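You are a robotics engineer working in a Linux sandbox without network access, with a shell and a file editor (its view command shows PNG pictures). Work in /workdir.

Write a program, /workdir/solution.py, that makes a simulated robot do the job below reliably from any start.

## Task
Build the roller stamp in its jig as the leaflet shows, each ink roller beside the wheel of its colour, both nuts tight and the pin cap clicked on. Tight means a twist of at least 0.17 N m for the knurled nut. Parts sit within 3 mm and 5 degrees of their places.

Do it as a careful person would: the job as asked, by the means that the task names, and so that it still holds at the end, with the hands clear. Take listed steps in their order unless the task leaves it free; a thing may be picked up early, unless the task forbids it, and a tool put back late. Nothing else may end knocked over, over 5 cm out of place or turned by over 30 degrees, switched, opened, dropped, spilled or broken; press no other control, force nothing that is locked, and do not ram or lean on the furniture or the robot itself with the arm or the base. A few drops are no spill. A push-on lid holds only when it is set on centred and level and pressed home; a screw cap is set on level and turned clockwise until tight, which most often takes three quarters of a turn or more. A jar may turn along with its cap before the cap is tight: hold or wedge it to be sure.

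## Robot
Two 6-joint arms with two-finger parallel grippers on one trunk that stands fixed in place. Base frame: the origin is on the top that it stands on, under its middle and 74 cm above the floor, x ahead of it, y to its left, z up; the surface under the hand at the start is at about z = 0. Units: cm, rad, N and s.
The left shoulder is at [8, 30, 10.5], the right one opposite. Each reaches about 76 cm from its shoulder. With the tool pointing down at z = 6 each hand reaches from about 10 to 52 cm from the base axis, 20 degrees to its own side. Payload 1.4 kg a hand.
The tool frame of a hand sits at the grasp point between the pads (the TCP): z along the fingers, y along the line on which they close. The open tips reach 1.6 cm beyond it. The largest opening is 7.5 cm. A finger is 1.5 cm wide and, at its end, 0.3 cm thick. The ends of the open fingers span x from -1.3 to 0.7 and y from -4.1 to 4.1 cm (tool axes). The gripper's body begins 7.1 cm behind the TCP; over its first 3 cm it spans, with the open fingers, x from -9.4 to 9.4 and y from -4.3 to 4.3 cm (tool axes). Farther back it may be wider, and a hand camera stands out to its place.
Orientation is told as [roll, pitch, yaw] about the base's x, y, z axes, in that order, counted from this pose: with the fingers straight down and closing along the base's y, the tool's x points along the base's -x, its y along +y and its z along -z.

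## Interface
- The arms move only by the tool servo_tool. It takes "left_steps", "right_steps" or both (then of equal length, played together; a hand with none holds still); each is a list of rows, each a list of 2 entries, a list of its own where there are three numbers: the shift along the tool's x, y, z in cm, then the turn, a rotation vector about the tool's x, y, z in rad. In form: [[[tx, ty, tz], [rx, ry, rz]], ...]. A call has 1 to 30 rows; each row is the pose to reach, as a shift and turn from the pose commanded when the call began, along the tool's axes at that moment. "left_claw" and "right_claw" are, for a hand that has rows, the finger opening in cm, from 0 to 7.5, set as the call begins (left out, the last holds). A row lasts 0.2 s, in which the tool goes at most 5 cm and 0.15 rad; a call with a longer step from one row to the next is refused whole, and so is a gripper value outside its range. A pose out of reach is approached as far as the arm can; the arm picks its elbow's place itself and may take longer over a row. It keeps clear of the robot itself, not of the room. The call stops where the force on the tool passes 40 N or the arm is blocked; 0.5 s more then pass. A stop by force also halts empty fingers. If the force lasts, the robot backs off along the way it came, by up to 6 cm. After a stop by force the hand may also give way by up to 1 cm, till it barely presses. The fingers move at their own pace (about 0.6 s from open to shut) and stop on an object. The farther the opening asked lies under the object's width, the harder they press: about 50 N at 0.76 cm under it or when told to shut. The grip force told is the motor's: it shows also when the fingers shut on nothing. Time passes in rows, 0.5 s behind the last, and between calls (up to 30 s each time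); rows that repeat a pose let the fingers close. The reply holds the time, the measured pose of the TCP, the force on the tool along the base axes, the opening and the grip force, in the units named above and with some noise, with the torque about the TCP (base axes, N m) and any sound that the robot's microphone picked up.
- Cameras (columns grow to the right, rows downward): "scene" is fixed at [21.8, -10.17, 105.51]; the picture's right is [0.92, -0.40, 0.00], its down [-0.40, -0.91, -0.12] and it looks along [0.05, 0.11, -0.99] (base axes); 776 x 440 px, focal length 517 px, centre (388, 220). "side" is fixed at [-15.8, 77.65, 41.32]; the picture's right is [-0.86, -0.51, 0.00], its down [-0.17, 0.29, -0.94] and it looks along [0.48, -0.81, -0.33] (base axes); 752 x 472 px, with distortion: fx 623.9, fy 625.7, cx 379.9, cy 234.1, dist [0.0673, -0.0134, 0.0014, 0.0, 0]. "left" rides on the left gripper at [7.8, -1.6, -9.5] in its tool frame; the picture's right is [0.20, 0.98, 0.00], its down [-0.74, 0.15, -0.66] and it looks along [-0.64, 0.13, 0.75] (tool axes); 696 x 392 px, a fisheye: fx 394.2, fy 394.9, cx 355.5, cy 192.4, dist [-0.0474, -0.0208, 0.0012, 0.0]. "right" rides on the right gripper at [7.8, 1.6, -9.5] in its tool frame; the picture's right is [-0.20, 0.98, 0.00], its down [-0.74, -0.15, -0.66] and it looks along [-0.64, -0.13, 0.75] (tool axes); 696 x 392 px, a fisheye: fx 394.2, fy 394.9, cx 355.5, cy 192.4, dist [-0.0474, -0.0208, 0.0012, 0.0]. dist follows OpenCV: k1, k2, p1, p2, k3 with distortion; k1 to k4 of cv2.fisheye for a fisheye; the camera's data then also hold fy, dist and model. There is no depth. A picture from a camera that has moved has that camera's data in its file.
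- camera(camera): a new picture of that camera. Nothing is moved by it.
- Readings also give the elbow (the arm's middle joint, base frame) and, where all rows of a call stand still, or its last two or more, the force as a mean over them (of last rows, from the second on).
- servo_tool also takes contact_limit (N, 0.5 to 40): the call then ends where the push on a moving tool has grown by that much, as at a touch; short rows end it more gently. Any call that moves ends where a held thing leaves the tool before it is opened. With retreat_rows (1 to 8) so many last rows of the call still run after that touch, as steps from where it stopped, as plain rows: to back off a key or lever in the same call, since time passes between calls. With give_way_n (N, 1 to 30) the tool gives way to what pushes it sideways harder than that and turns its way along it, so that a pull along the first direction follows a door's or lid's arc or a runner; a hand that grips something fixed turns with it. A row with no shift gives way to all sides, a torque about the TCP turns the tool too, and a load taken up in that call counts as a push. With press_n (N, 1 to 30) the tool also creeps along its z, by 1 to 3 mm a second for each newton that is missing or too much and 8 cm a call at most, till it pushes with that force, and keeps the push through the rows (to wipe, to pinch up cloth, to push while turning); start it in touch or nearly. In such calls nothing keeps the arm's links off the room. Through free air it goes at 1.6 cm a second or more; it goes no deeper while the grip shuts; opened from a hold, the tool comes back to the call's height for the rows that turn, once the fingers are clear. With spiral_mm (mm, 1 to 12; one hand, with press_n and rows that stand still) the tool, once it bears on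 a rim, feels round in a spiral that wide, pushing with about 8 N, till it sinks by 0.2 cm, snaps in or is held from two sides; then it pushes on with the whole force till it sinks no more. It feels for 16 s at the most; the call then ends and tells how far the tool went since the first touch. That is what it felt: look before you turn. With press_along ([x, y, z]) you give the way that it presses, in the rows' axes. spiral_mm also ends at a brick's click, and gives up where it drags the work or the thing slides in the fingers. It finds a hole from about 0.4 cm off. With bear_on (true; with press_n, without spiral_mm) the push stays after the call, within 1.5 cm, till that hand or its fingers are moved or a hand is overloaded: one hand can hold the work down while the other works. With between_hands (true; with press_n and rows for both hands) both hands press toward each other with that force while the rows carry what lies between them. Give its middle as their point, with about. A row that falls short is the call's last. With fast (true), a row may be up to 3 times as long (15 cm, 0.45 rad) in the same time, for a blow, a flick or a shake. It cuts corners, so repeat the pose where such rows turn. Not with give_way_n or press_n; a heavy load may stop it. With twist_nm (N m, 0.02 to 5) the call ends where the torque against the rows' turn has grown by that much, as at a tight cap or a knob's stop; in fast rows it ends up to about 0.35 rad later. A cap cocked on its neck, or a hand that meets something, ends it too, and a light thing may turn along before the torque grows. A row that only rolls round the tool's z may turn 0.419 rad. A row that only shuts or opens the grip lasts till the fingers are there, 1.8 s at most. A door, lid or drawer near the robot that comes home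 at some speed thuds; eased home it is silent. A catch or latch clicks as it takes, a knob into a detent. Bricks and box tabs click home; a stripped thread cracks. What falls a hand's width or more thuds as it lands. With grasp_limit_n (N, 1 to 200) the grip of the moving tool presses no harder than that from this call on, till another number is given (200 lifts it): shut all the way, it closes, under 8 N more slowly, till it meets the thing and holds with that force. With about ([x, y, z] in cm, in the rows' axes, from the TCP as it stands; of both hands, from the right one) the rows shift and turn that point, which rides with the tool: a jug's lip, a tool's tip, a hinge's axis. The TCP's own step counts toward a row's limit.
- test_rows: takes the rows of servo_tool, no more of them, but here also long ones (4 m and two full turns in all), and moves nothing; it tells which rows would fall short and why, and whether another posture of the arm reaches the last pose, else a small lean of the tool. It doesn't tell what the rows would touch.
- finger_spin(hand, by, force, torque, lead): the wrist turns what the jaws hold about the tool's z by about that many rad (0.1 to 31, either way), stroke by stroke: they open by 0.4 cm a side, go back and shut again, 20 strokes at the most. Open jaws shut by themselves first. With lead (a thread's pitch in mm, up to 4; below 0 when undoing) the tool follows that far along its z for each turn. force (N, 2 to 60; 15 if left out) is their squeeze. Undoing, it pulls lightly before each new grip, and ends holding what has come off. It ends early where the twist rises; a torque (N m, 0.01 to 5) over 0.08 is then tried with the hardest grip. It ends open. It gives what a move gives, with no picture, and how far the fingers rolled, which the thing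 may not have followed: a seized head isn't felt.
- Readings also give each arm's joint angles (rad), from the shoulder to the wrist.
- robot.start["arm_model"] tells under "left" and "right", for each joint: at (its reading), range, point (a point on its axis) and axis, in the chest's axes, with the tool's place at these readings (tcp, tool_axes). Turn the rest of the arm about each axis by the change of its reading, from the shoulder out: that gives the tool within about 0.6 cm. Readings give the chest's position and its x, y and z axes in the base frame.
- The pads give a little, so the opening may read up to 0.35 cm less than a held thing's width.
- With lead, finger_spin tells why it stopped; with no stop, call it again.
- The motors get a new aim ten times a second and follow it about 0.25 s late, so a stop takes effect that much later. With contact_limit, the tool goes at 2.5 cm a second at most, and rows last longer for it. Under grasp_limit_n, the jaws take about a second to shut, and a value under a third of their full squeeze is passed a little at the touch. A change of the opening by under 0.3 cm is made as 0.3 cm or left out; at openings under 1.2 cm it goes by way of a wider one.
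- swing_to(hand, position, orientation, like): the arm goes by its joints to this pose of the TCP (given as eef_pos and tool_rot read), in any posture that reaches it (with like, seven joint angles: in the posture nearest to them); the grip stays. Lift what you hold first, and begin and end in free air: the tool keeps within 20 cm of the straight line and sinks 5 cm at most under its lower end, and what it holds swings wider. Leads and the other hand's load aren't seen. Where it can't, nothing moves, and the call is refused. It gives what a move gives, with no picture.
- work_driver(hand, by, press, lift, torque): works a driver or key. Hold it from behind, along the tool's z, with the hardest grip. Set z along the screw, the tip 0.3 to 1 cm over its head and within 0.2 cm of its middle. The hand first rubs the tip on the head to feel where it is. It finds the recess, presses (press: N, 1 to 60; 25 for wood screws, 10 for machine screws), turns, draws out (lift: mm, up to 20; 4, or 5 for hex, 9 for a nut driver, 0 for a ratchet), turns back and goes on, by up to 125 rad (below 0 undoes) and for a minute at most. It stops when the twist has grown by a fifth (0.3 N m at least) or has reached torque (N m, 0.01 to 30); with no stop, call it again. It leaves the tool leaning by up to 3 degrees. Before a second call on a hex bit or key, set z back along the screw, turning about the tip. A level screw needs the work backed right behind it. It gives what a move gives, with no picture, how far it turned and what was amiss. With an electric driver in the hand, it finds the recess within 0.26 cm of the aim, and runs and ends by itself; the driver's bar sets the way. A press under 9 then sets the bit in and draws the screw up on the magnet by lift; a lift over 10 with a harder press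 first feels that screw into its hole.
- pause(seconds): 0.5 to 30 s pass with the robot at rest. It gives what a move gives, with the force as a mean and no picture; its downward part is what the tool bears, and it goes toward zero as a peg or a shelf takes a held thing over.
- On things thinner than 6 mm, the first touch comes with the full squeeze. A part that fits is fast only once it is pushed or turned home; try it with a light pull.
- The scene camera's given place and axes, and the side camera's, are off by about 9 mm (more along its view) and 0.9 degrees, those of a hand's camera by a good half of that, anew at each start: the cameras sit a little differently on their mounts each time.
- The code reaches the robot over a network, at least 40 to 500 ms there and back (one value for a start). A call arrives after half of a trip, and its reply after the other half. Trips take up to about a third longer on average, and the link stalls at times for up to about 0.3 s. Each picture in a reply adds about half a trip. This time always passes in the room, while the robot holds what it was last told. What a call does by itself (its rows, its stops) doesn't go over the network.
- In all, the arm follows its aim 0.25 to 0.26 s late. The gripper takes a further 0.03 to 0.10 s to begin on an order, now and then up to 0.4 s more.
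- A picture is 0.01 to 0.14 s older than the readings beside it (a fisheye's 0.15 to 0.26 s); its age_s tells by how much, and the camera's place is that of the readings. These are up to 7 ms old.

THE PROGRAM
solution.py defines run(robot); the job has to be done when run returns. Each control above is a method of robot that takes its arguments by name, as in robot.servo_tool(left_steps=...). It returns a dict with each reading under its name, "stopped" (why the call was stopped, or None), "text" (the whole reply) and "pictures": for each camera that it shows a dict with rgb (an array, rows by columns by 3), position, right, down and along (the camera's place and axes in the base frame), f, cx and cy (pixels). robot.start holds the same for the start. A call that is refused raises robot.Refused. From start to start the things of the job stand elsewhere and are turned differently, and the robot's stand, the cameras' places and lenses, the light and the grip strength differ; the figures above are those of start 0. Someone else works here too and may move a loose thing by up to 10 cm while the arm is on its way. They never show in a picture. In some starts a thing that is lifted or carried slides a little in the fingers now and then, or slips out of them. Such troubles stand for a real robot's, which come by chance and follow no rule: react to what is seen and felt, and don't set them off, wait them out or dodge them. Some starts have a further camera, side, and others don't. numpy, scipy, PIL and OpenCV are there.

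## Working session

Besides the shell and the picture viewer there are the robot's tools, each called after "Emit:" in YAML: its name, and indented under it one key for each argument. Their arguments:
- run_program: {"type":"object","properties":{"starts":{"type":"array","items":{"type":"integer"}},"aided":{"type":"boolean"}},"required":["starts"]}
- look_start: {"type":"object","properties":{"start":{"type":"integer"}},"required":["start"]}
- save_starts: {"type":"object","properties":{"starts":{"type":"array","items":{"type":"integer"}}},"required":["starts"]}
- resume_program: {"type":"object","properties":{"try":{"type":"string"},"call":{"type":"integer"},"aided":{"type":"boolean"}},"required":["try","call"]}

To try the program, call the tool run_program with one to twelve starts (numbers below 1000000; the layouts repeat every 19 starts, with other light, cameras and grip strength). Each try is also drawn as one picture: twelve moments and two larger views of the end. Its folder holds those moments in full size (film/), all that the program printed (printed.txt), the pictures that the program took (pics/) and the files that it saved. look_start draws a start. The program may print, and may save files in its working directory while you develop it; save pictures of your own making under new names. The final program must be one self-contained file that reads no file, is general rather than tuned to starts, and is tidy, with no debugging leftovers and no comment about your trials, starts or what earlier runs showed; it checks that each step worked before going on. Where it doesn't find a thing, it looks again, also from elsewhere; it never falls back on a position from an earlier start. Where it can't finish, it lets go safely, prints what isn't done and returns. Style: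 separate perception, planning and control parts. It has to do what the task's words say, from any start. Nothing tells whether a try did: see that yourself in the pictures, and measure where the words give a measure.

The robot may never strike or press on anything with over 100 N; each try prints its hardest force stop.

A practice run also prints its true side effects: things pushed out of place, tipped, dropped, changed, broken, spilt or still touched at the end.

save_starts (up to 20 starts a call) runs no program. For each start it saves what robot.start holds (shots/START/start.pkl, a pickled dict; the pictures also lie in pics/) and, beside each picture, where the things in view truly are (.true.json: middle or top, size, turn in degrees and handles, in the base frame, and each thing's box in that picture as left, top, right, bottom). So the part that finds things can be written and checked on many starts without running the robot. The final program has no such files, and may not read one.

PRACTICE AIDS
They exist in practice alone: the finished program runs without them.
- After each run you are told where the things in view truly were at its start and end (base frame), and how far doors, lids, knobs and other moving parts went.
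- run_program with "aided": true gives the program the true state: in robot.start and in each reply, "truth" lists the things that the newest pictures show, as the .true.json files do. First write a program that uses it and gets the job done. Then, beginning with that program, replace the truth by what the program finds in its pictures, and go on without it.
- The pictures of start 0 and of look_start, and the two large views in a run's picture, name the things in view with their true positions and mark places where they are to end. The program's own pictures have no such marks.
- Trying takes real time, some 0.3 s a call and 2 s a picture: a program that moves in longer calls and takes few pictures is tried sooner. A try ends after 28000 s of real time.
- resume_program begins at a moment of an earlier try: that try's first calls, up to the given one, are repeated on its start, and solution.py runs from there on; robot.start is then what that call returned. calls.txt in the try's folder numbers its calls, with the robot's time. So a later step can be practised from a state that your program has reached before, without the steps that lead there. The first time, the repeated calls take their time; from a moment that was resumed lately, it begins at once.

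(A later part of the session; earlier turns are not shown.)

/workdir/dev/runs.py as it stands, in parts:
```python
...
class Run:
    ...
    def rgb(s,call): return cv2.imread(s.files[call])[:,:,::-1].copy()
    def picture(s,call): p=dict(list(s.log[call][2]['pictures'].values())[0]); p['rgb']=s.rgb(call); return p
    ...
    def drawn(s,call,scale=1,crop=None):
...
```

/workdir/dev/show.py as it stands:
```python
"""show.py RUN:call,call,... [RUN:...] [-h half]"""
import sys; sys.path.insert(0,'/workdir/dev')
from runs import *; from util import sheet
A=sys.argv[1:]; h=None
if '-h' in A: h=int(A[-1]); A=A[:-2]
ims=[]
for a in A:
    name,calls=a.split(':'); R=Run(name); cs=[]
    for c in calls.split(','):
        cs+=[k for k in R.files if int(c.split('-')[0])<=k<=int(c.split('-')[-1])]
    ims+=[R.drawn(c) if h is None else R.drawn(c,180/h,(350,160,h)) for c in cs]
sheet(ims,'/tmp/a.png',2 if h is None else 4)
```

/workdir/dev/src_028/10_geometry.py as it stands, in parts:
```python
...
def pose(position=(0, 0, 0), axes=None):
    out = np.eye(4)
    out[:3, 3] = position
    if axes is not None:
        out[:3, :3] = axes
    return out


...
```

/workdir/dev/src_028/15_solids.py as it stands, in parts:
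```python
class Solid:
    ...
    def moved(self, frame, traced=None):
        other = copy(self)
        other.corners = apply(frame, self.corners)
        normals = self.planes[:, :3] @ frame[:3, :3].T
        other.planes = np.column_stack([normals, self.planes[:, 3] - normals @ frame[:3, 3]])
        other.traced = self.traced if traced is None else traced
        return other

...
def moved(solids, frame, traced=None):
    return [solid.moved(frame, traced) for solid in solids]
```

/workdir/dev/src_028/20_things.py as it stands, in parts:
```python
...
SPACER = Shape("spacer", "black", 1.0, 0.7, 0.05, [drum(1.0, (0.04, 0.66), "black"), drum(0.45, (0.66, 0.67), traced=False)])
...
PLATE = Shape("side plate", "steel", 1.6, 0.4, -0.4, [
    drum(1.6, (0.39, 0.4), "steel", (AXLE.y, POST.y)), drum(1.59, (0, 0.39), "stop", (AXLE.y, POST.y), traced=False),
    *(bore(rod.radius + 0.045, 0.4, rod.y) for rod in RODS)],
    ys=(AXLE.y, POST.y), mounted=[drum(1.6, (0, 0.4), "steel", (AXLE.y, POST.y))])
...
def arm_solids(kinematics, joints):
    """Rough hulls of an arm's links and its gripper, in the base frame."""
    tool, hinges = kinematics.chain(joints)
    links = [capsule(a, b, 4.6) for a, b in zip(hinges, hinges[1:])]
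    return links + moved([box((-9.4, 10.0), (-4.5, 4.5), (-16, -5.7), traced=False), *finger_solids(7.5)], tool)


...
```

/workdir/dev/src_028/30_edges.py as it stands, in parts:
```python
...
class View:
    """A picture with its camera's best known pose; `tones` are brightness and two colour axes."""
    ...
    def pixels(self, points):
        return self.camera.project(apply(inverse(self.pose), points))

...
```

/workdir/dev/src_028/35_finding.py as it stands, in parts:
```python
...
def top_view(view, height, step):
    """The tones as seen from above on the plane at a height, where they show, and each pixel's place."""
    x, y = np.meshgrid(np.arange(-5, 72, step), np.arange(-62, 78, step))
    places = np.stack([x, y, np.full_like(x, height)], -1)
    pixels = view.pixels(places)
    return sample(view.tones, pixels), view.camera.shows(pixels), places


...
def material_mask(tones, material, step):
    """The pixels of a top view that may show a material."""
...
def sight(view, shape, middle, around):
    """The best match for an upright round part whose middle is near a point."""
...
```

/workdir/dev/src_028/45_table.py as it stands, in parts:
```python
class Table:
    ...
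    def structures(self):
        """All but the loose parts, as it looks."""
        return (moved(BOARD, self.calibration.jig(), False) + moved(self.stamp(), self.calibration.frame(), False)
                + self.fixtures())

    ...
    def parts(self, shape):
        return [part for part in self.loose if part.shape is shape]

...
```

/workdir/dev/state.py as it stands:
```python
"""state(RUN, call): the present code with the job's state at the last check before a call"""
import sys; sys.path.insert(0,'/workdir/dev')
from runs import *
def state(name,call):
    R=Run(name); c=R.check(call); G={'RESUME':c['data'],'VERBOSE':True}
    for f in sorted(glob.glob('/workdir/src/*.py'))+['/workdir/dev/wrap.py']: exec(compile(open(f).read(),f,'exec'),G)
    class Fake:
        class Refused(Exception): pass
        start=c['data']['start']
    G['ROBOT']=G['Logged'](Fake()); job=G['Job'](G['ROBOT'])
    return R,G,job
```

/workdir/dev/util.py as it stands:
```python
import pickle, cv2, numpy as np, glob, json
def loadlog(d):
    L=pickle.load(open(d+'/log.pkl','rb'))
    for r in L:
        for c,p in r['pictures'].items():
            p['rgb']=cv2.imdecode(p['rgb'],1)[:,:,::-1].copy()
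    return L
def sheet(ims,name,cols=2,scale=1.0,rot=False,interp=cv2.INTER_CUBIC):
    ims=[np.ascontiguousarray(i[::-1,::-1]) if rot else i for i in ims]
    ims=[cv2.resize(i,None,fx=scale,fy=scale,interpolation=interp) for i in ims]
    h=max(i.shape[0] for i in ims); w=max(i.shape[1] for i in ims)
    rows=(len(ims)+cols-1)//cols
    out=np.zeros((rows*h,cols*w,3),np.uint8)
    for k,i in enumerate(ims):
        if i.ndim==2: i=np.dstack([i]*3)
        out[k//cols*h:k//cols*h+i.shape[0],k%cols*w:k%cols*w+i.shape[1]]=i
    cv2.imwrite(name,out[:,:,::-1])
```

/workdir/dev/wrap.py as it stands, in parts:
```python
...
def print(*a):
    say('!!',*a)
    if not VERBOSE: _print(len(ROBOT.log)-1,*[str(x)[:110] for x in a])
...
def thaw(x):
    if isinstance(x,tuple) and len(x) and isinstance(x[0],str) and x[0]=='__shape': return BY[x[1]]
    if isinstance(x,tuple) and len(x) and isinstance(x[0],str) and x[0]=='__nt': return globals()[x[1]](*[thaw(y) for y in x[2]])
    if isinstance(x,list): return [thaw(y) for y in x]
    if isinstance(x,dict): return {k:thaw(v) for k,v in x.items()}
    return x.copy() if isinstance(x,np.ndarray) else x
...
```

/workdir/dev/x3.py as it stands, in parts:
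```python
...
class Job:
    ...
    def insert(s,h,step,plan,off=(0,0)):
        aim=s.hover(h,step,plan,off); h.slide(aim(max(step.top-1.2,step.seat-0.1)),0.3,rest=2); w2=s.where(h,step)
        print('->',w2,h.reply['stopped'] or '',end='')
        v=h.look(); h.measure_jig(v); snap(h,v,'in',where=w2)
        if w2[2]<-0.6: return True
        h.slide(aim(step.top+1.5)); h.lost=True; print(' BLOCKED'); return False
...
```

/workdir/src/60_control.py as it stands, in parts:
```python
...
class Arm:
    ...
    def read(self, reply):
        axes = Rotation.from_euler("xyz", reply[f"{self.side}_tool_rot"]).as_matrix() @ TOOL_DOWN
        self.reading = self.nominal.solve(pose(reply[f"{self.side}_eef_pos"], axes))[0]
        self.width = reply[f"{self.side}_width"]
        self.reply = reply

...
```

View /tmp/a.png

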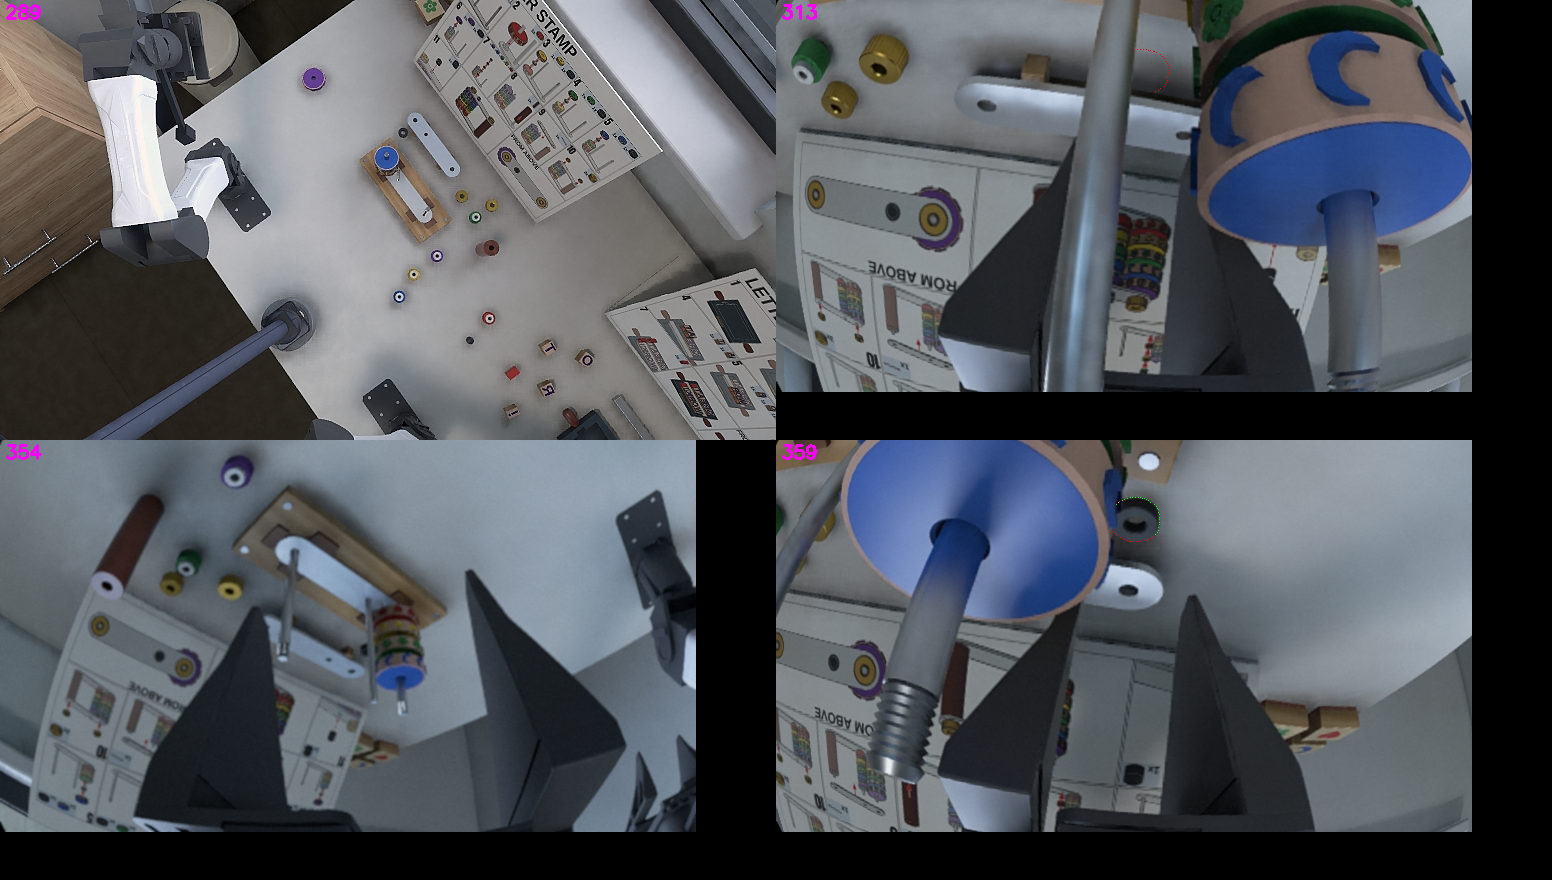

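```bash
cd /workdir; cat > /tmp/t.py <<'E'
import sys; sys.path.insert(0,'/workdir/dev')
from state import *
from util import sheet
R,G,job=state('028_start10',290); globals().update({k:v for k,v in G.items() if k not in('print',)})
T=job.table
for n in R.notes:
    if n['tag']=='survey' and n['call']<400:
        s=[(round(p.pose[0,3],1),round(p.pose[1,3],1),round(p.score,2)) for p in thaw(n['seen']) if p.shape is SPACER]
        if s: print(n['call'],R.log[n['call']][1].get('camera'),[tuple(map(float,x)) for x in s])
v=View(R.picture(289)); v.pose=job.scene_pose
around=T.structures()+job.arm_solids()
pl=moved(PLATE.solids,T.parts(PLATE)[0].pose)
print(sight(v,SPACER,np.array([40.7,17.8,.35]),around+pl).score, sight(v,SPACER,np.array([40.7,17.8,.35]),around).score)
tones,shown,places=top_view(v,0.9,0.2)
m=material_mask(tones,'black',0.2)
i=np.argmin(np.abs(places[:,0,1]-17.8)); j=np.argmin(np.abs(places[0,:,0]-40.7))
print(tones[i-7:i+8,j-7:j+8,0].round(1)); print(m[i-7:i+8,j-7:j+8]*1)
u=v.pixels(np.array([40.7,17.8,.35])).astype(int)
sheet([cv2.resize(R.rgb(289)[u[1]-30:u[1]+30,u[0]-40:u[0]+40],None,fx=8,fy=8,interpolation=cv2.INTER_CUBIC), R.drawn(359,4,(362,80,60))],'/tmp/a.png',2)
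E
python /tmp/t.py
```

```text
5 scene [(31.0, -13.3, 0.89), (15.6, 6.8, 0.88), (41.3, 18.2, 0.82), (8.2, 1.0, 0.82)]
33 None [(30.7, -14.0, 0.89), (15.3, 6.3, 0.88), (41.0, 17.6, 0.82), (7.9, 0.4, 0.82)]
34 scene [(30.7, -14.0, 0.89), (15.3, 6.3, 0.88), (41.0, 17.6, 0.83), (7.9, 0.4, 0.82)]
58 scene [(30.7, -14.0, 0.89), (15.3, 6.3, 0.88), (41.0, 17.6, 0.82), (7.9, 0.4, 0.82)]
61 left [(30.8, -14.2, 0.94), (15.2, 6.2, 0.9)]
83 scene [(30.7, -14.0, 0.89), (41.0, 17.6, 0.82), (7.9, 0.4, 0.82)]
86 left [(41.1, 17.8, 0.88)]
112 scene [(30.7, -14.0, 0.89), (41.1, 17.6, 0.82), (7.9, 0.4, 0.82)]
115 left [(30.7, -14.0, 0.92)]
140 scene [(41.0, 17.6, 0.82), (7.9, 0.4, 0.82)]
164 scene [(41.0, 17.6, 0.82), (7.9, 0.4, 0.82)]
168 left [(7.6, 0.1, 0.89)]
187 scene [(41.0, 17.6, 0.82), (7.7, 0.5, 0.81)]
193 scene [(41.0, 17.6, 0.82), (7.7, 0.5, 0.81)]
202 left [(42.3, 8.6, 0.75)]
208 right [(7.6, 1.1, 0.9)]
227 scene [(41.0, 17.6, 0.82), (7.6, 0.8, 0.8)]
236 left [(42.3, 8.6, 0.73)]
239 left [(7.5, 0.7, 0.81)]
263 scene [(41.0, 17.6, 0.82)]
289 scene [(41.0, 17.6, 0.81)]
298 left [(42.5, 12.0, 0.83)]
301 scene [(41.0, 17.6, 0.82)]
310 left [(42.0, 11.9, 0.83)]
316 scene [(41.0, 17.6, 0.82)]
325 left [(42.5, 12.0, 0.83)]
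354 right [(40.8, 17.7, 0.81)]
362 scene [(41.0, 17.6, 0.82)]
371 left [(42.1, 11.7, 0.83)]
388 right [(57.6, -55.7, 0.7)]
391 scene [(41.0, 17.6, 0.81)]
0.0 0.0
[[-0.3 -0.3 -0.3 -0.2 -0.3 -0.1 -0.1 -0.2 -0.3 -0.3 -0.3 -0.5 -0.5 -0.5 -0.5]
 [-0.3 -0.3 -0.3 -0.3 -0.1 -0.2 -1.7 -0.8 -1.5 -1.2 -1.  -0.6 -0.5 -0.5 -0.6]
 [-0.2 -0.2 -0.3 -0.2 -0.2 -0.5 -1.8 -1.1 -1.3 -1.  -1.2 -1.  -0.9 -0.4 -0.5]
 [-0.2 -0.2 -0.2 -0.1 -0.5 -1.  -1.1 -1.2 -1.  -0.9 -1.1 -1.1 -1.2 -0.8 -0.4]
 [-0.2 -0.2 -0.2 -0.1 -1.5 -1.4 -1.  -0.8 -0.4 -0.2 -0.6 -1.  -1.  -1.2 -0.5]
 [-0.2 -0.2 -0.2 -0.1 -1.3 -1.  -1.4 -0.7 -0.1 -0.3 -0.3 -1.2 -1.2 -1.  -0.5]
 [-0.2 -0.2 -0.2  0.  -1.3 -1.4 -1.1 -0.2  0.  -0.3 -0.4 -1.2 -0.9 -1.3 -0.8]
 [-0.2 -0.2 -0.2 -0.1 -0.4 -1.3 -1.4 -0.7 -0.3 -0.2 -1.9 -1.9 -1.  -1.1 -0.4]
 [-0.2 -0.2 -0.2 -0.1 -0.3 -0.9 -1.3 -1.1 -1.1 -1.5 -2.  -1.  -1.3 -1.  -0.3]
 [-0.1 -0.1 -0.2 -0.1 -0.  -0.4 -1.  -1.6 -1.  -1.  -1.  -1.3 -1.2 -0.5 -0.1]
 [-0.1 -0.1 -0.1 -0.1 -0.1 -0.1 -0.1 -1.1 -1.2 -1.3 -1.9 -0.9 -0.2 -0.2 -0.3]
 [-0.1 -0.1 -0.1 -0.1 -0.1 -0.1 -0.  -0.1 -0.1 -0.1 -0.4  0.  -0.2 -0.2 -0.3]
 [-0.  -0.1 -0.1 -0.1 -0.1 -0.1 -0.1 -0.1 -0.  -0.1 -0.1 -0.2 -0.2 -0.3 -0.2]
 [-0.  -0.  -0.1 -0.1 -0.1 -0.1 -0.1 -0.1 -0.1 -0.1 -0.1 -0.2 -0.2 -0.2 -0.2]
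 [-0.  -0.  -0.  -0.  -0.1 -0.1 -0.1 -0.1 -0.1 -0.1 -0.1 -0.1 -0.1 -0.2 -0.2]]
[[0 0 0 0 0 0 0 0 0 0 0 0 0 0 0]
 [0 0 0 0 0 0 1 1 1 1 1 1 1 0 0]
 [0 0 0 0 0 1 1 1 1 1 1 1 1 1 0]
 [0 0 0 0 1 1 1 1 1 1 1 1 1 1 1]
 [0 0 0 0 1 1 1 1 0 0 1 1 1 1 1]
 [0 0 0 0 1 1 1 1 0 0 1 1 1 1 1]
 [0 0 0 0 1 1 1 0 0 0 1 1 1 1 1]
 [0 0 0 0 1 1 1 1 0 1 1 1 1 1 1]
 [0 0 0 0 0 1 1 1 1 1 1 1 1 1 0]
 [0 0 0 0 0 0 1 1 1 1 1 1 1 1 0]
 [0 0 0 0 0 0 0 1 1 1 1 1 1 0 0]
 [0 0 0 0 0 0 0 0 0 0 1 0 0 0 0]
 [0 0 0 0 0 0 0 0 0 0 0 0 0 0 0]
 [0 0 0 0 0 0 0 0 0 0 0 0 0 0 0]
 [0 0 0 0 0 0 0 0 0 0 0 0 0 0 0]]
```

View /tmp/a.png

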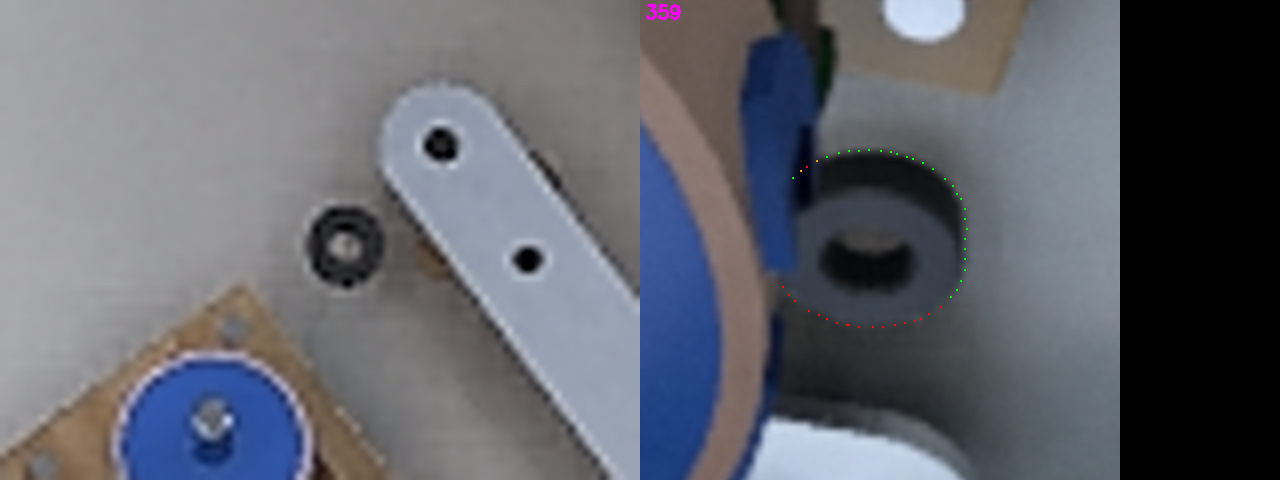

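```bash
cd /workdir; python - <<'E'
import glob,re
for d in sorted(glob.glob('runs/028_*')):
    L=open(d+'/lines.txt').read().split('\n')
    for i,l in enumerate(L):
        if 'not where it was seen' in l or 'did not close' in l or 'met something' in l or "can't get" in l or 'does not sit' in l:
            j=i
            while ' take ' not in L[j] or 'land' in L[j] or 'slide' in L[j]: j-=1
            print(d[-7:],L[j].strip()[:110],'|',*[x.split(None,2)[2].strip() for x in L[j+1:i] if ' part ' in x or ' load ' in x],'|',l.split(':')[-1][-32:])
E
```

```text
_start1 125   306 take spacer left tilt 0.00 yaw -2.44 [14.55 -5.74] score 0.91 cost 1.45 | part 0.00/60 x2 0 LOW |  spacer is not where it was seen
_start1 479  1034 take grip right tilt 0.32 yaw -0.35 [28.8  -0.28] score 0.71 cost 1.82 | part 0.46/186 x2 0 LOW | he grip is not where it was seen
start10 164   355 take spacer left tilt 0.60 yaw -2.97 [7.91 0.4 ] score 0.82 cost 3.20 | part 1.00/50 x2 0 part 1.00/51 x2 0 load 0.00/0 x2 0 LOW load 0.00/0 x2 0 LOW |  sit in the fingers as it should
start10 187   408 take spacer left tilt 0.32 yaw -0.17 [41.02 17.61] score 0.82 cost 3.20 | part 0.70/60 x2 0 |  spacer is not where it was seen
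start10 204   454 take spacer right tilt 0.60 yaw -3.14 [7.74 0.51] score 0.76 cost 3.43 | part 1.00/54 x2 0 part 1.00/49 x2 0 load 0.00/0 x2 0 LOW load 0.00/0 x2 0 LOW |  sit in the fingers as it should
start10 310   659 take spacer left tilt 0.45 yaw 0.00 [42.05 11.93] score 0.83 cost 66.88 | part 0.00/29 x2 0 LOW |  spacer is not where it was seen
start10 356   770 take spacer left tilt 0.32 yaw 0.00 [40.83 17.68] score 0.81 cost 16.45 | part 0.56/48 x2 0 LOW |  spacer is not where it was seen
start10 431   939 take spacer left tilt 0.32 yaw 0.00 [40.84 17.68] score 0.79 cost 31.45 | part 0.61/46 x2 0 LOW |  spacer is not where it was seen
start10 475  1027 take spacer right tilt -0.50 yaw -3.14 [29.62  9.63] score 0.68 cost 11.76 | part 0.00/40 x2 0 LOW |  spacer is not where it was seen
start10 588  1295 take spacer right tilt 0.60 yaw 0.70 [42.9   4.67] score 0.38 cost 18.18 | part 0.02/46 x2 0 LOW |  spacer is not where it was seen
start11 232   540 take spacer left tilt 0.20 yaw -1.40 [ 16.92 -16.14] score 0.91 cost 1.41 | part 1.00/58 x2 0 part 0.97/65 x2 0 |  met something beside the spacer
start11 247   576 take spacer left tilt 0.00 yaw 2.97 [ 16.92 -16.14] score 0.91 cost 1.45 | part 1.00/58 x2 0 part 1.00/67 x2 0 | t hand can't get where it should
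start12 62   158 take spacer left tilt 0.32 yaw 0.00 [47.94  4.35] score 0.87 cost 2.75 | part 1.00/60 x2 0 part 1.00/66 x2 0 load 0.00/0 x2 0 LOW load 0.00/0 x2 0 LOW |  sit in the fingers as it should
start12 256   560 take spacer right tilt 0.45 yaw 0.35 [48.   4.4] score 0.85 cost 2.62 | part 1.00/63 x2 0 part 1.00/70 x2 0 load 0.00/0 x2 0 LOW load 0.00/0 x2 0 LOW |  sit in the fingers as it should
start12 469   993 take grip right tilt 0.32 yaw 0.17 [ 49.72 -23.47] score 0.84 cost 1.65 | part 0.51/197 x2 1 LOW | he grip is not where it was seen
_start4 121   282 take spacer left tilt 0.00 yaw -2.97 [16.25 -1.8 ] score 0.86 cost 1.58 | part 1.00/61 x2 0 part 1.00/70 x2 0 | gers did not close on the spacer
_start4 167   396 take green wheel left tilt 0.00 yaw -0.17 [25.61 24.53] score 0.94 cost 0.98 | part 0.00/152 x2 0 LOW | n wheel is not where it was seen
_start4 528  1084 take grip right tilt 0.32 yaw 0.17 [ 20.55 -17.48] score 0.83 cost 1.68 | part 0.54/200 x2 1 LOW | he grip is not where it was seen
_start4 549  1132 take grip left tilt 0.45 yaw -1.05 [42.53 13.58] score 0.73 cost 2.09 | part 0.17/141 x2 5 LOW | he grip is not where it was seen
_start5 778  1670 take pin cap left tilt -0.25 yaw 2.62 [-1.39 21.16] score 0.60 cost 18.16 | part 0.00/43 x2 0 LOW | pin cap is not where it was seen
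_start5 792  1749 take pin cap right tilt 0.60 yaw 0.00 [28.4  -0.82] score 0.42 cost 26.56 | part 0.04/49 x2 2 LOW | pin cap is not where it was seen
_start5 806  1830 take pin cap right tilt 0.60 yaw 0.00 [28.41  1.26] score 0.42 cost 26.84 | part 0.08/50 x2 1 LOW | pin cap is not where it was seen
_start5 814  1881 take pin cap left tilt 0.60 yaw 0.00 [28.29  7.37] score 0.39 cost 25.63 | part 0.00/55 x2 0 LOW | pin cap is not where it was seen
_start5 822  1932 take pin cap right tilt 0.60 yaw 0.00 [27.6   7.02] score 0.37 cost 31.49 | part 0.00/48 x2 0 LOW | pin cap is not where it was seen
_start5 830  1984 take pin cap left tilt -0.50 yaw -2.62 [-1.11 21.46] score 0.63 cost 23.92 | part 0.00/39 x2 0 LOW | pin cap is not where it was seen
_start5 844  2073 take pin cap left tilt 0.60 yaw 0.00 [28.36 -2.29] score 0.44 cost 31.34 | part 0.00/53 x2 0 LOW | pin cap is not where it was seen
_start6 488  1047 take grip right tilt 0.32 yaw 0.70 [26.43 -9.43] score 0.73 cost 1.63 | part 0.10/185 x2 3 LOW | he grip is not where it was seen
```

```bash
cd /workdir; python dev/show.py 028_start1:127-129,481-483 028_start12:471-473 028_start4:169-171,530-532,551-553 028_start6:490-492 028_start12:69-74
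```

```text
(no output)
```

View /tmp/a.png

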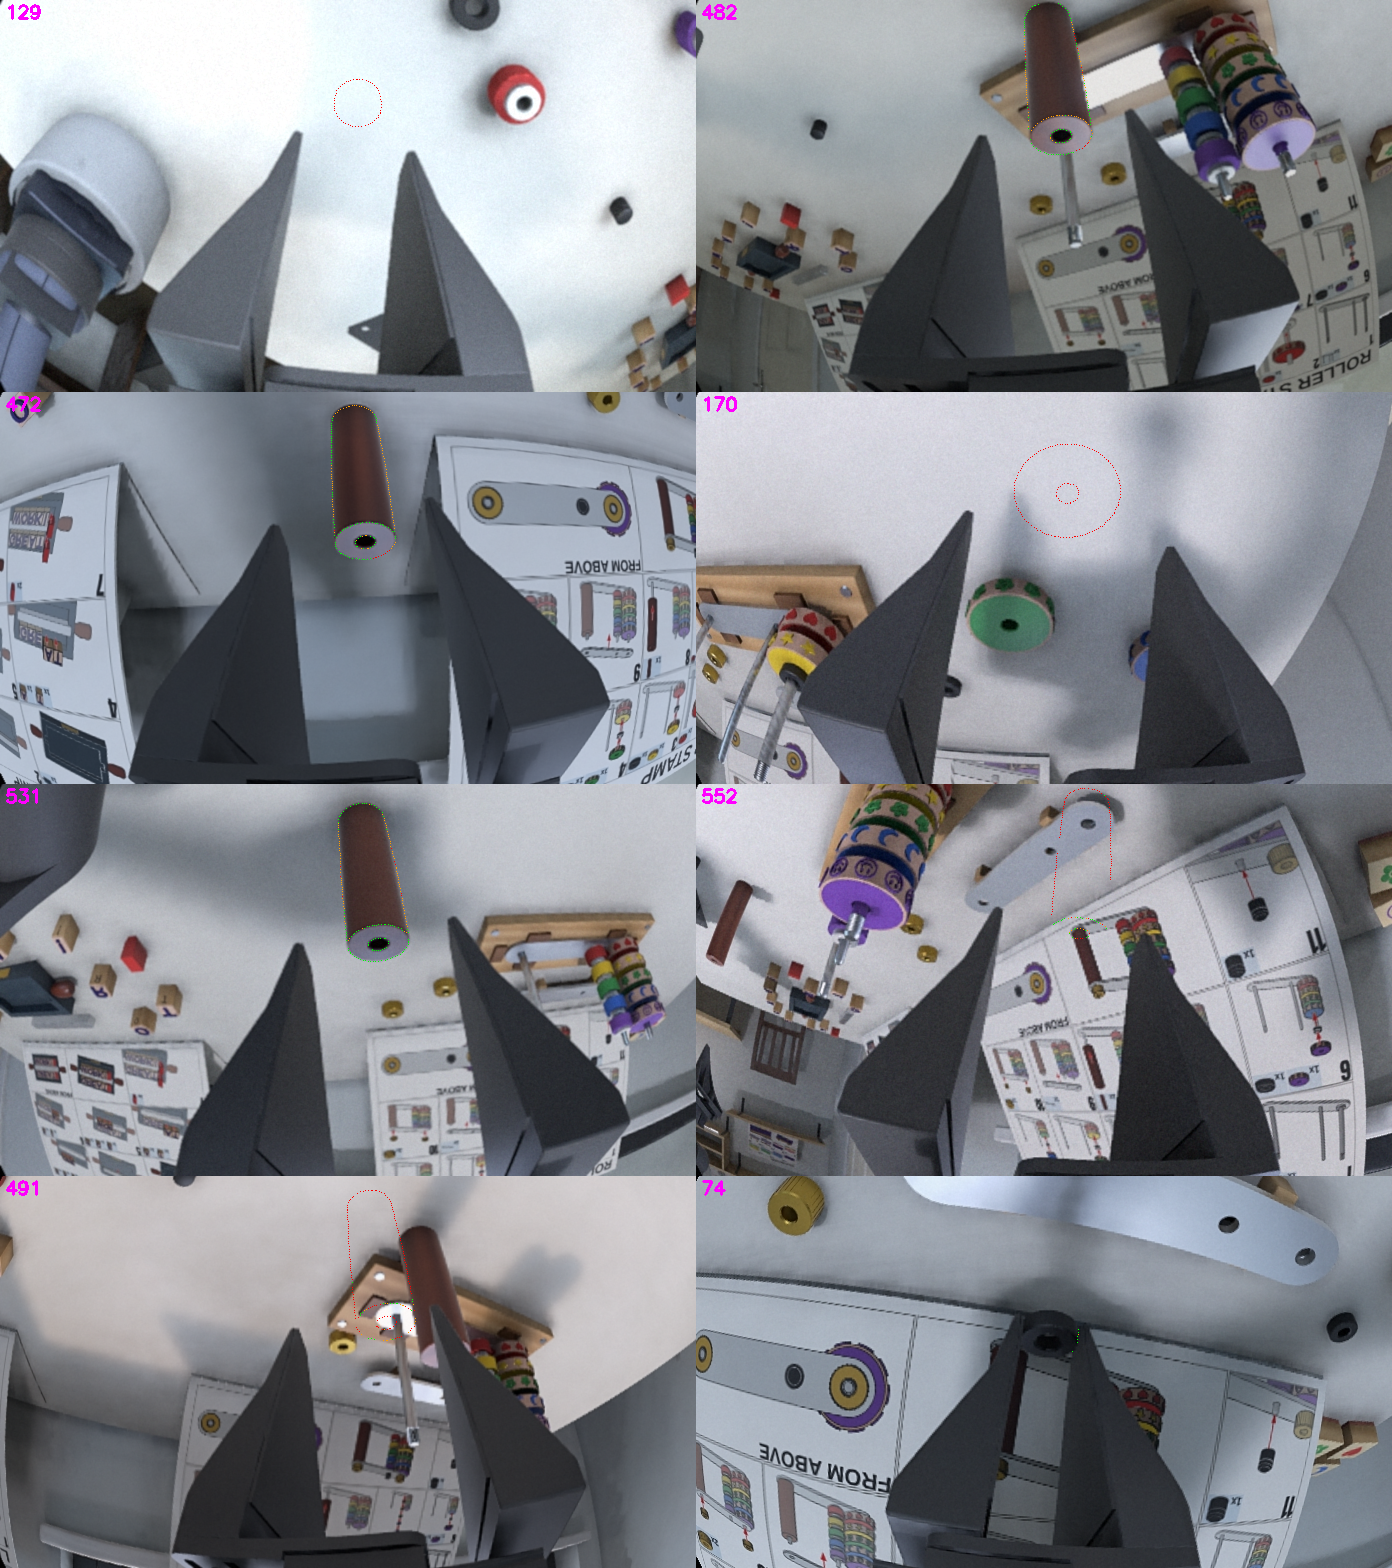

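```bash
cd /workdir; cat > /tmp/t.py <<'E'
import sys; sys.path.insert(0,'/workdir/dev')
from runs import *
from util import sheet
ims=[]
for n,c in (('028_start1',482),('028_start12',472),('028_start4',531)):
    R=Run(n); ims.append(R.drawn(c,5,(365,92,92))[:,200:720])
    for x in R.notes:
        if x['tag']=='fit' and x['call']==c:
            p=x['pixels'].astype(float); f=x['found'].astype(float)
            for side in (p[:,0]<p[:,0].mean(),p[:,0]>=p[:,0].mean()):
                o=np.argsort(p[side,1]); print(n,np.round(f[side][o][::5],1))
sheet(ims,'/tmp/a.png',3)
E
python /tmp/t.py; grep -h -A3 "take grip" runs/028_*/lines.txt | grep " part " | awk '{printf "%s ",$4}'
```

```text
028_start1 [ 0.2  0.1 -0.3 -0.7 -1.2 -2.4 -2.5 -1.6 -1.5  1.9 -1.5 -1.3 -1.5 -1.3
 -1.1  0.2 -0.3 -0.3]
028_start1 [ 0.4  0.3 -1.  -2.3 -0.2 -1.3 -2.8 -0.6 -0.7 -0.7 -1.3 -1.2 -1.1 -1.2
  0.2 -0.1 -1.5 -0.2  0.8 -0.4]
028_start12 [ 1.6  1.8  1.7  0.2 -0.4 -0.3 -0.7 -1.1 -1.  -0.7 -1.1 -0.8 -0.6 -0.6
 -0.1 -0.3 -0.  -0.  -0.6 -0. ]
028_start12 [ 1.4  0.9 -0.6 -1.2 -1.6 -2.1 -2.4 -2.1 -1.9 -1.7 -1.7 -0.1 -0.2 -0.5
  1.3 -0.7 -1.2 -1.  -1.  -1.  -0.1]
028_start4 [ 0.4  0.5  0.5  0.  -0.8 -1.1 -1.5 -2.3 -1.8 -1.2 -1.4 -1.3 -0.7 -0.9
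 -0.1  0.2  0.3 -0.4 -0.4]
028_start4 [ 0.5 -1.1 -1.6 -1.4 -2.5 -2.6 -1.8 -2.  -2.4 -1.3 -1.  -0.8 -0.7 -0.8
 -1.4  0.2  0.3 -0.1 -0.2 -0.3 -0.3 -0.6]
0.86/130 0.82/139 0.46/186 0.61/189 0.56/189 0.91/179 0.89/194 0.51/197 0.86/172 0.67/198 0.72/181 0.68/223 0.66/128 0.66/152 0.54/200 0.17/141 0.66/200 0.54/218 0.64/183 0.71/185 0.10/185 0.63/180 0.57/200 0.69/196 0.70/210 0.63/189 0.74/207 
```

View /tmp/a.png

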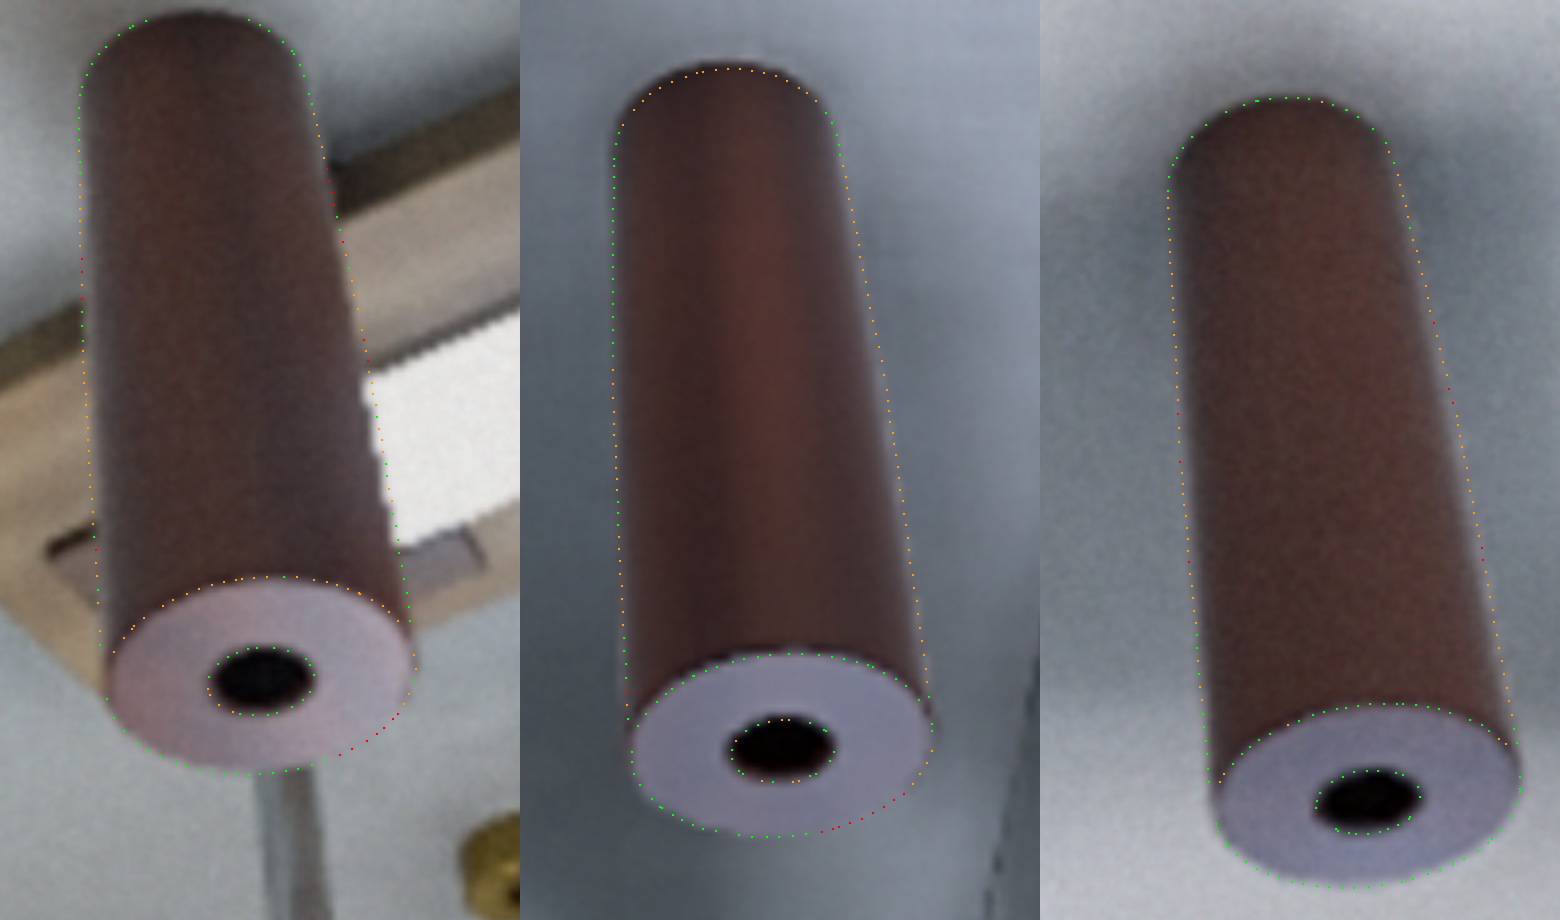

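```bash
cd /workdir; awk '$1>=121 && $1<=145' runs/028_start4/lines.txt | cut -c1-170; awk '$1>=232 && $1<=275' runs/028_start11/lines.txt | cut -c1-170;  python dev/show.py 028_start4:124-140 028_start11:236-258
```

```text
 121   282 take spacer left tilt 0.00 yaw -2.97 [16.25 -1.8 ] score 0.86 cost 1.58
 125   301     near pin cap(11.5,-16.5)94 spacer(15.8,-2.1)93 blue rol(19.3,-11.7)90 yellow r(26.7,-12.4)86 grip(20.3,-18.0)72
 125   301     part 1.00/61 x2 0 
 128   305     part 1.00/70 x2 0 
 131   311     slide take err [-0.03  0.03  0.19] z 1.82
 134   315 !! mounting the spacer: the fingers did not close on the spacer
 138   327 == 4 mounting the spacer
 139   327 NEW spacer [26.39 -0.27] 0.86
 139   327 take spacer left tilt 0.00 yaw -2.27 [26.39 -0.27] score 0.86 cost 1.70
 143   346     near nut(41.4,-9.3)95 green ro(36.7,-15.5)93 spacer(26.2,-0.4)91 blue rol(19.3,-11.6)91 purple r(23.2,-4.9)88
 143   346     part 1.00/62 x2 0 
 232   540 take spacer left tilt 0.20 yaw -1.40 [ 16.92 -16.14] score 0.91 cost 1.41
 236   554     near pin cap(24.5,-16.4)94 spacer(16.8,-16.4)92 grip(29.6,-19.6)83 yellow r(24.5,-6.4)75 nut(25.6,-35.4)51
 236   554     part 1.00/58 x2 0 
 239   558     part 0.97/65 x2 0 
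 242   564     slide take err [-0.02 -0.05  0.53] z 2.28
 242   564 !! mounting the spacer: the fingers met something beside the spacer
 246   576 == 8 mounting the spacer
 247   576 take spacer left tilt 0.00 yaw 2.97 [ 16.92 -16.14] score 0.91 cost 1.45
 252   598     near spacer(16.6,-16.4)94 purple r(22.4,2.9)83 blue rol(10.8,12.2)74
 252   598     part 1.00/58 x2 0 
 255   603     part 1.00/67 x2 0 
 259   610 !! mounting the spacer: the left hand can't get where it should
 264   628 == 8 mounting the spacer
 265   628 take spacer left tilt 0.00 yaw 0.35 [ 16.92 -16.14] score 0.91 cost 1.50
 269   642     near purple r(22.5,3.2)94 blue rol(10.7,12.5)93 spacer(16.8,-16.3)93
 269   642     part 1.00/58 x2 0 
 271   647     land take err [ 0.14  0.14 -0.57]
 272   647     part 1.00/68 x2 0 
 275   653     slide take err [-0.25  0.2   0.12] z 1.75
```

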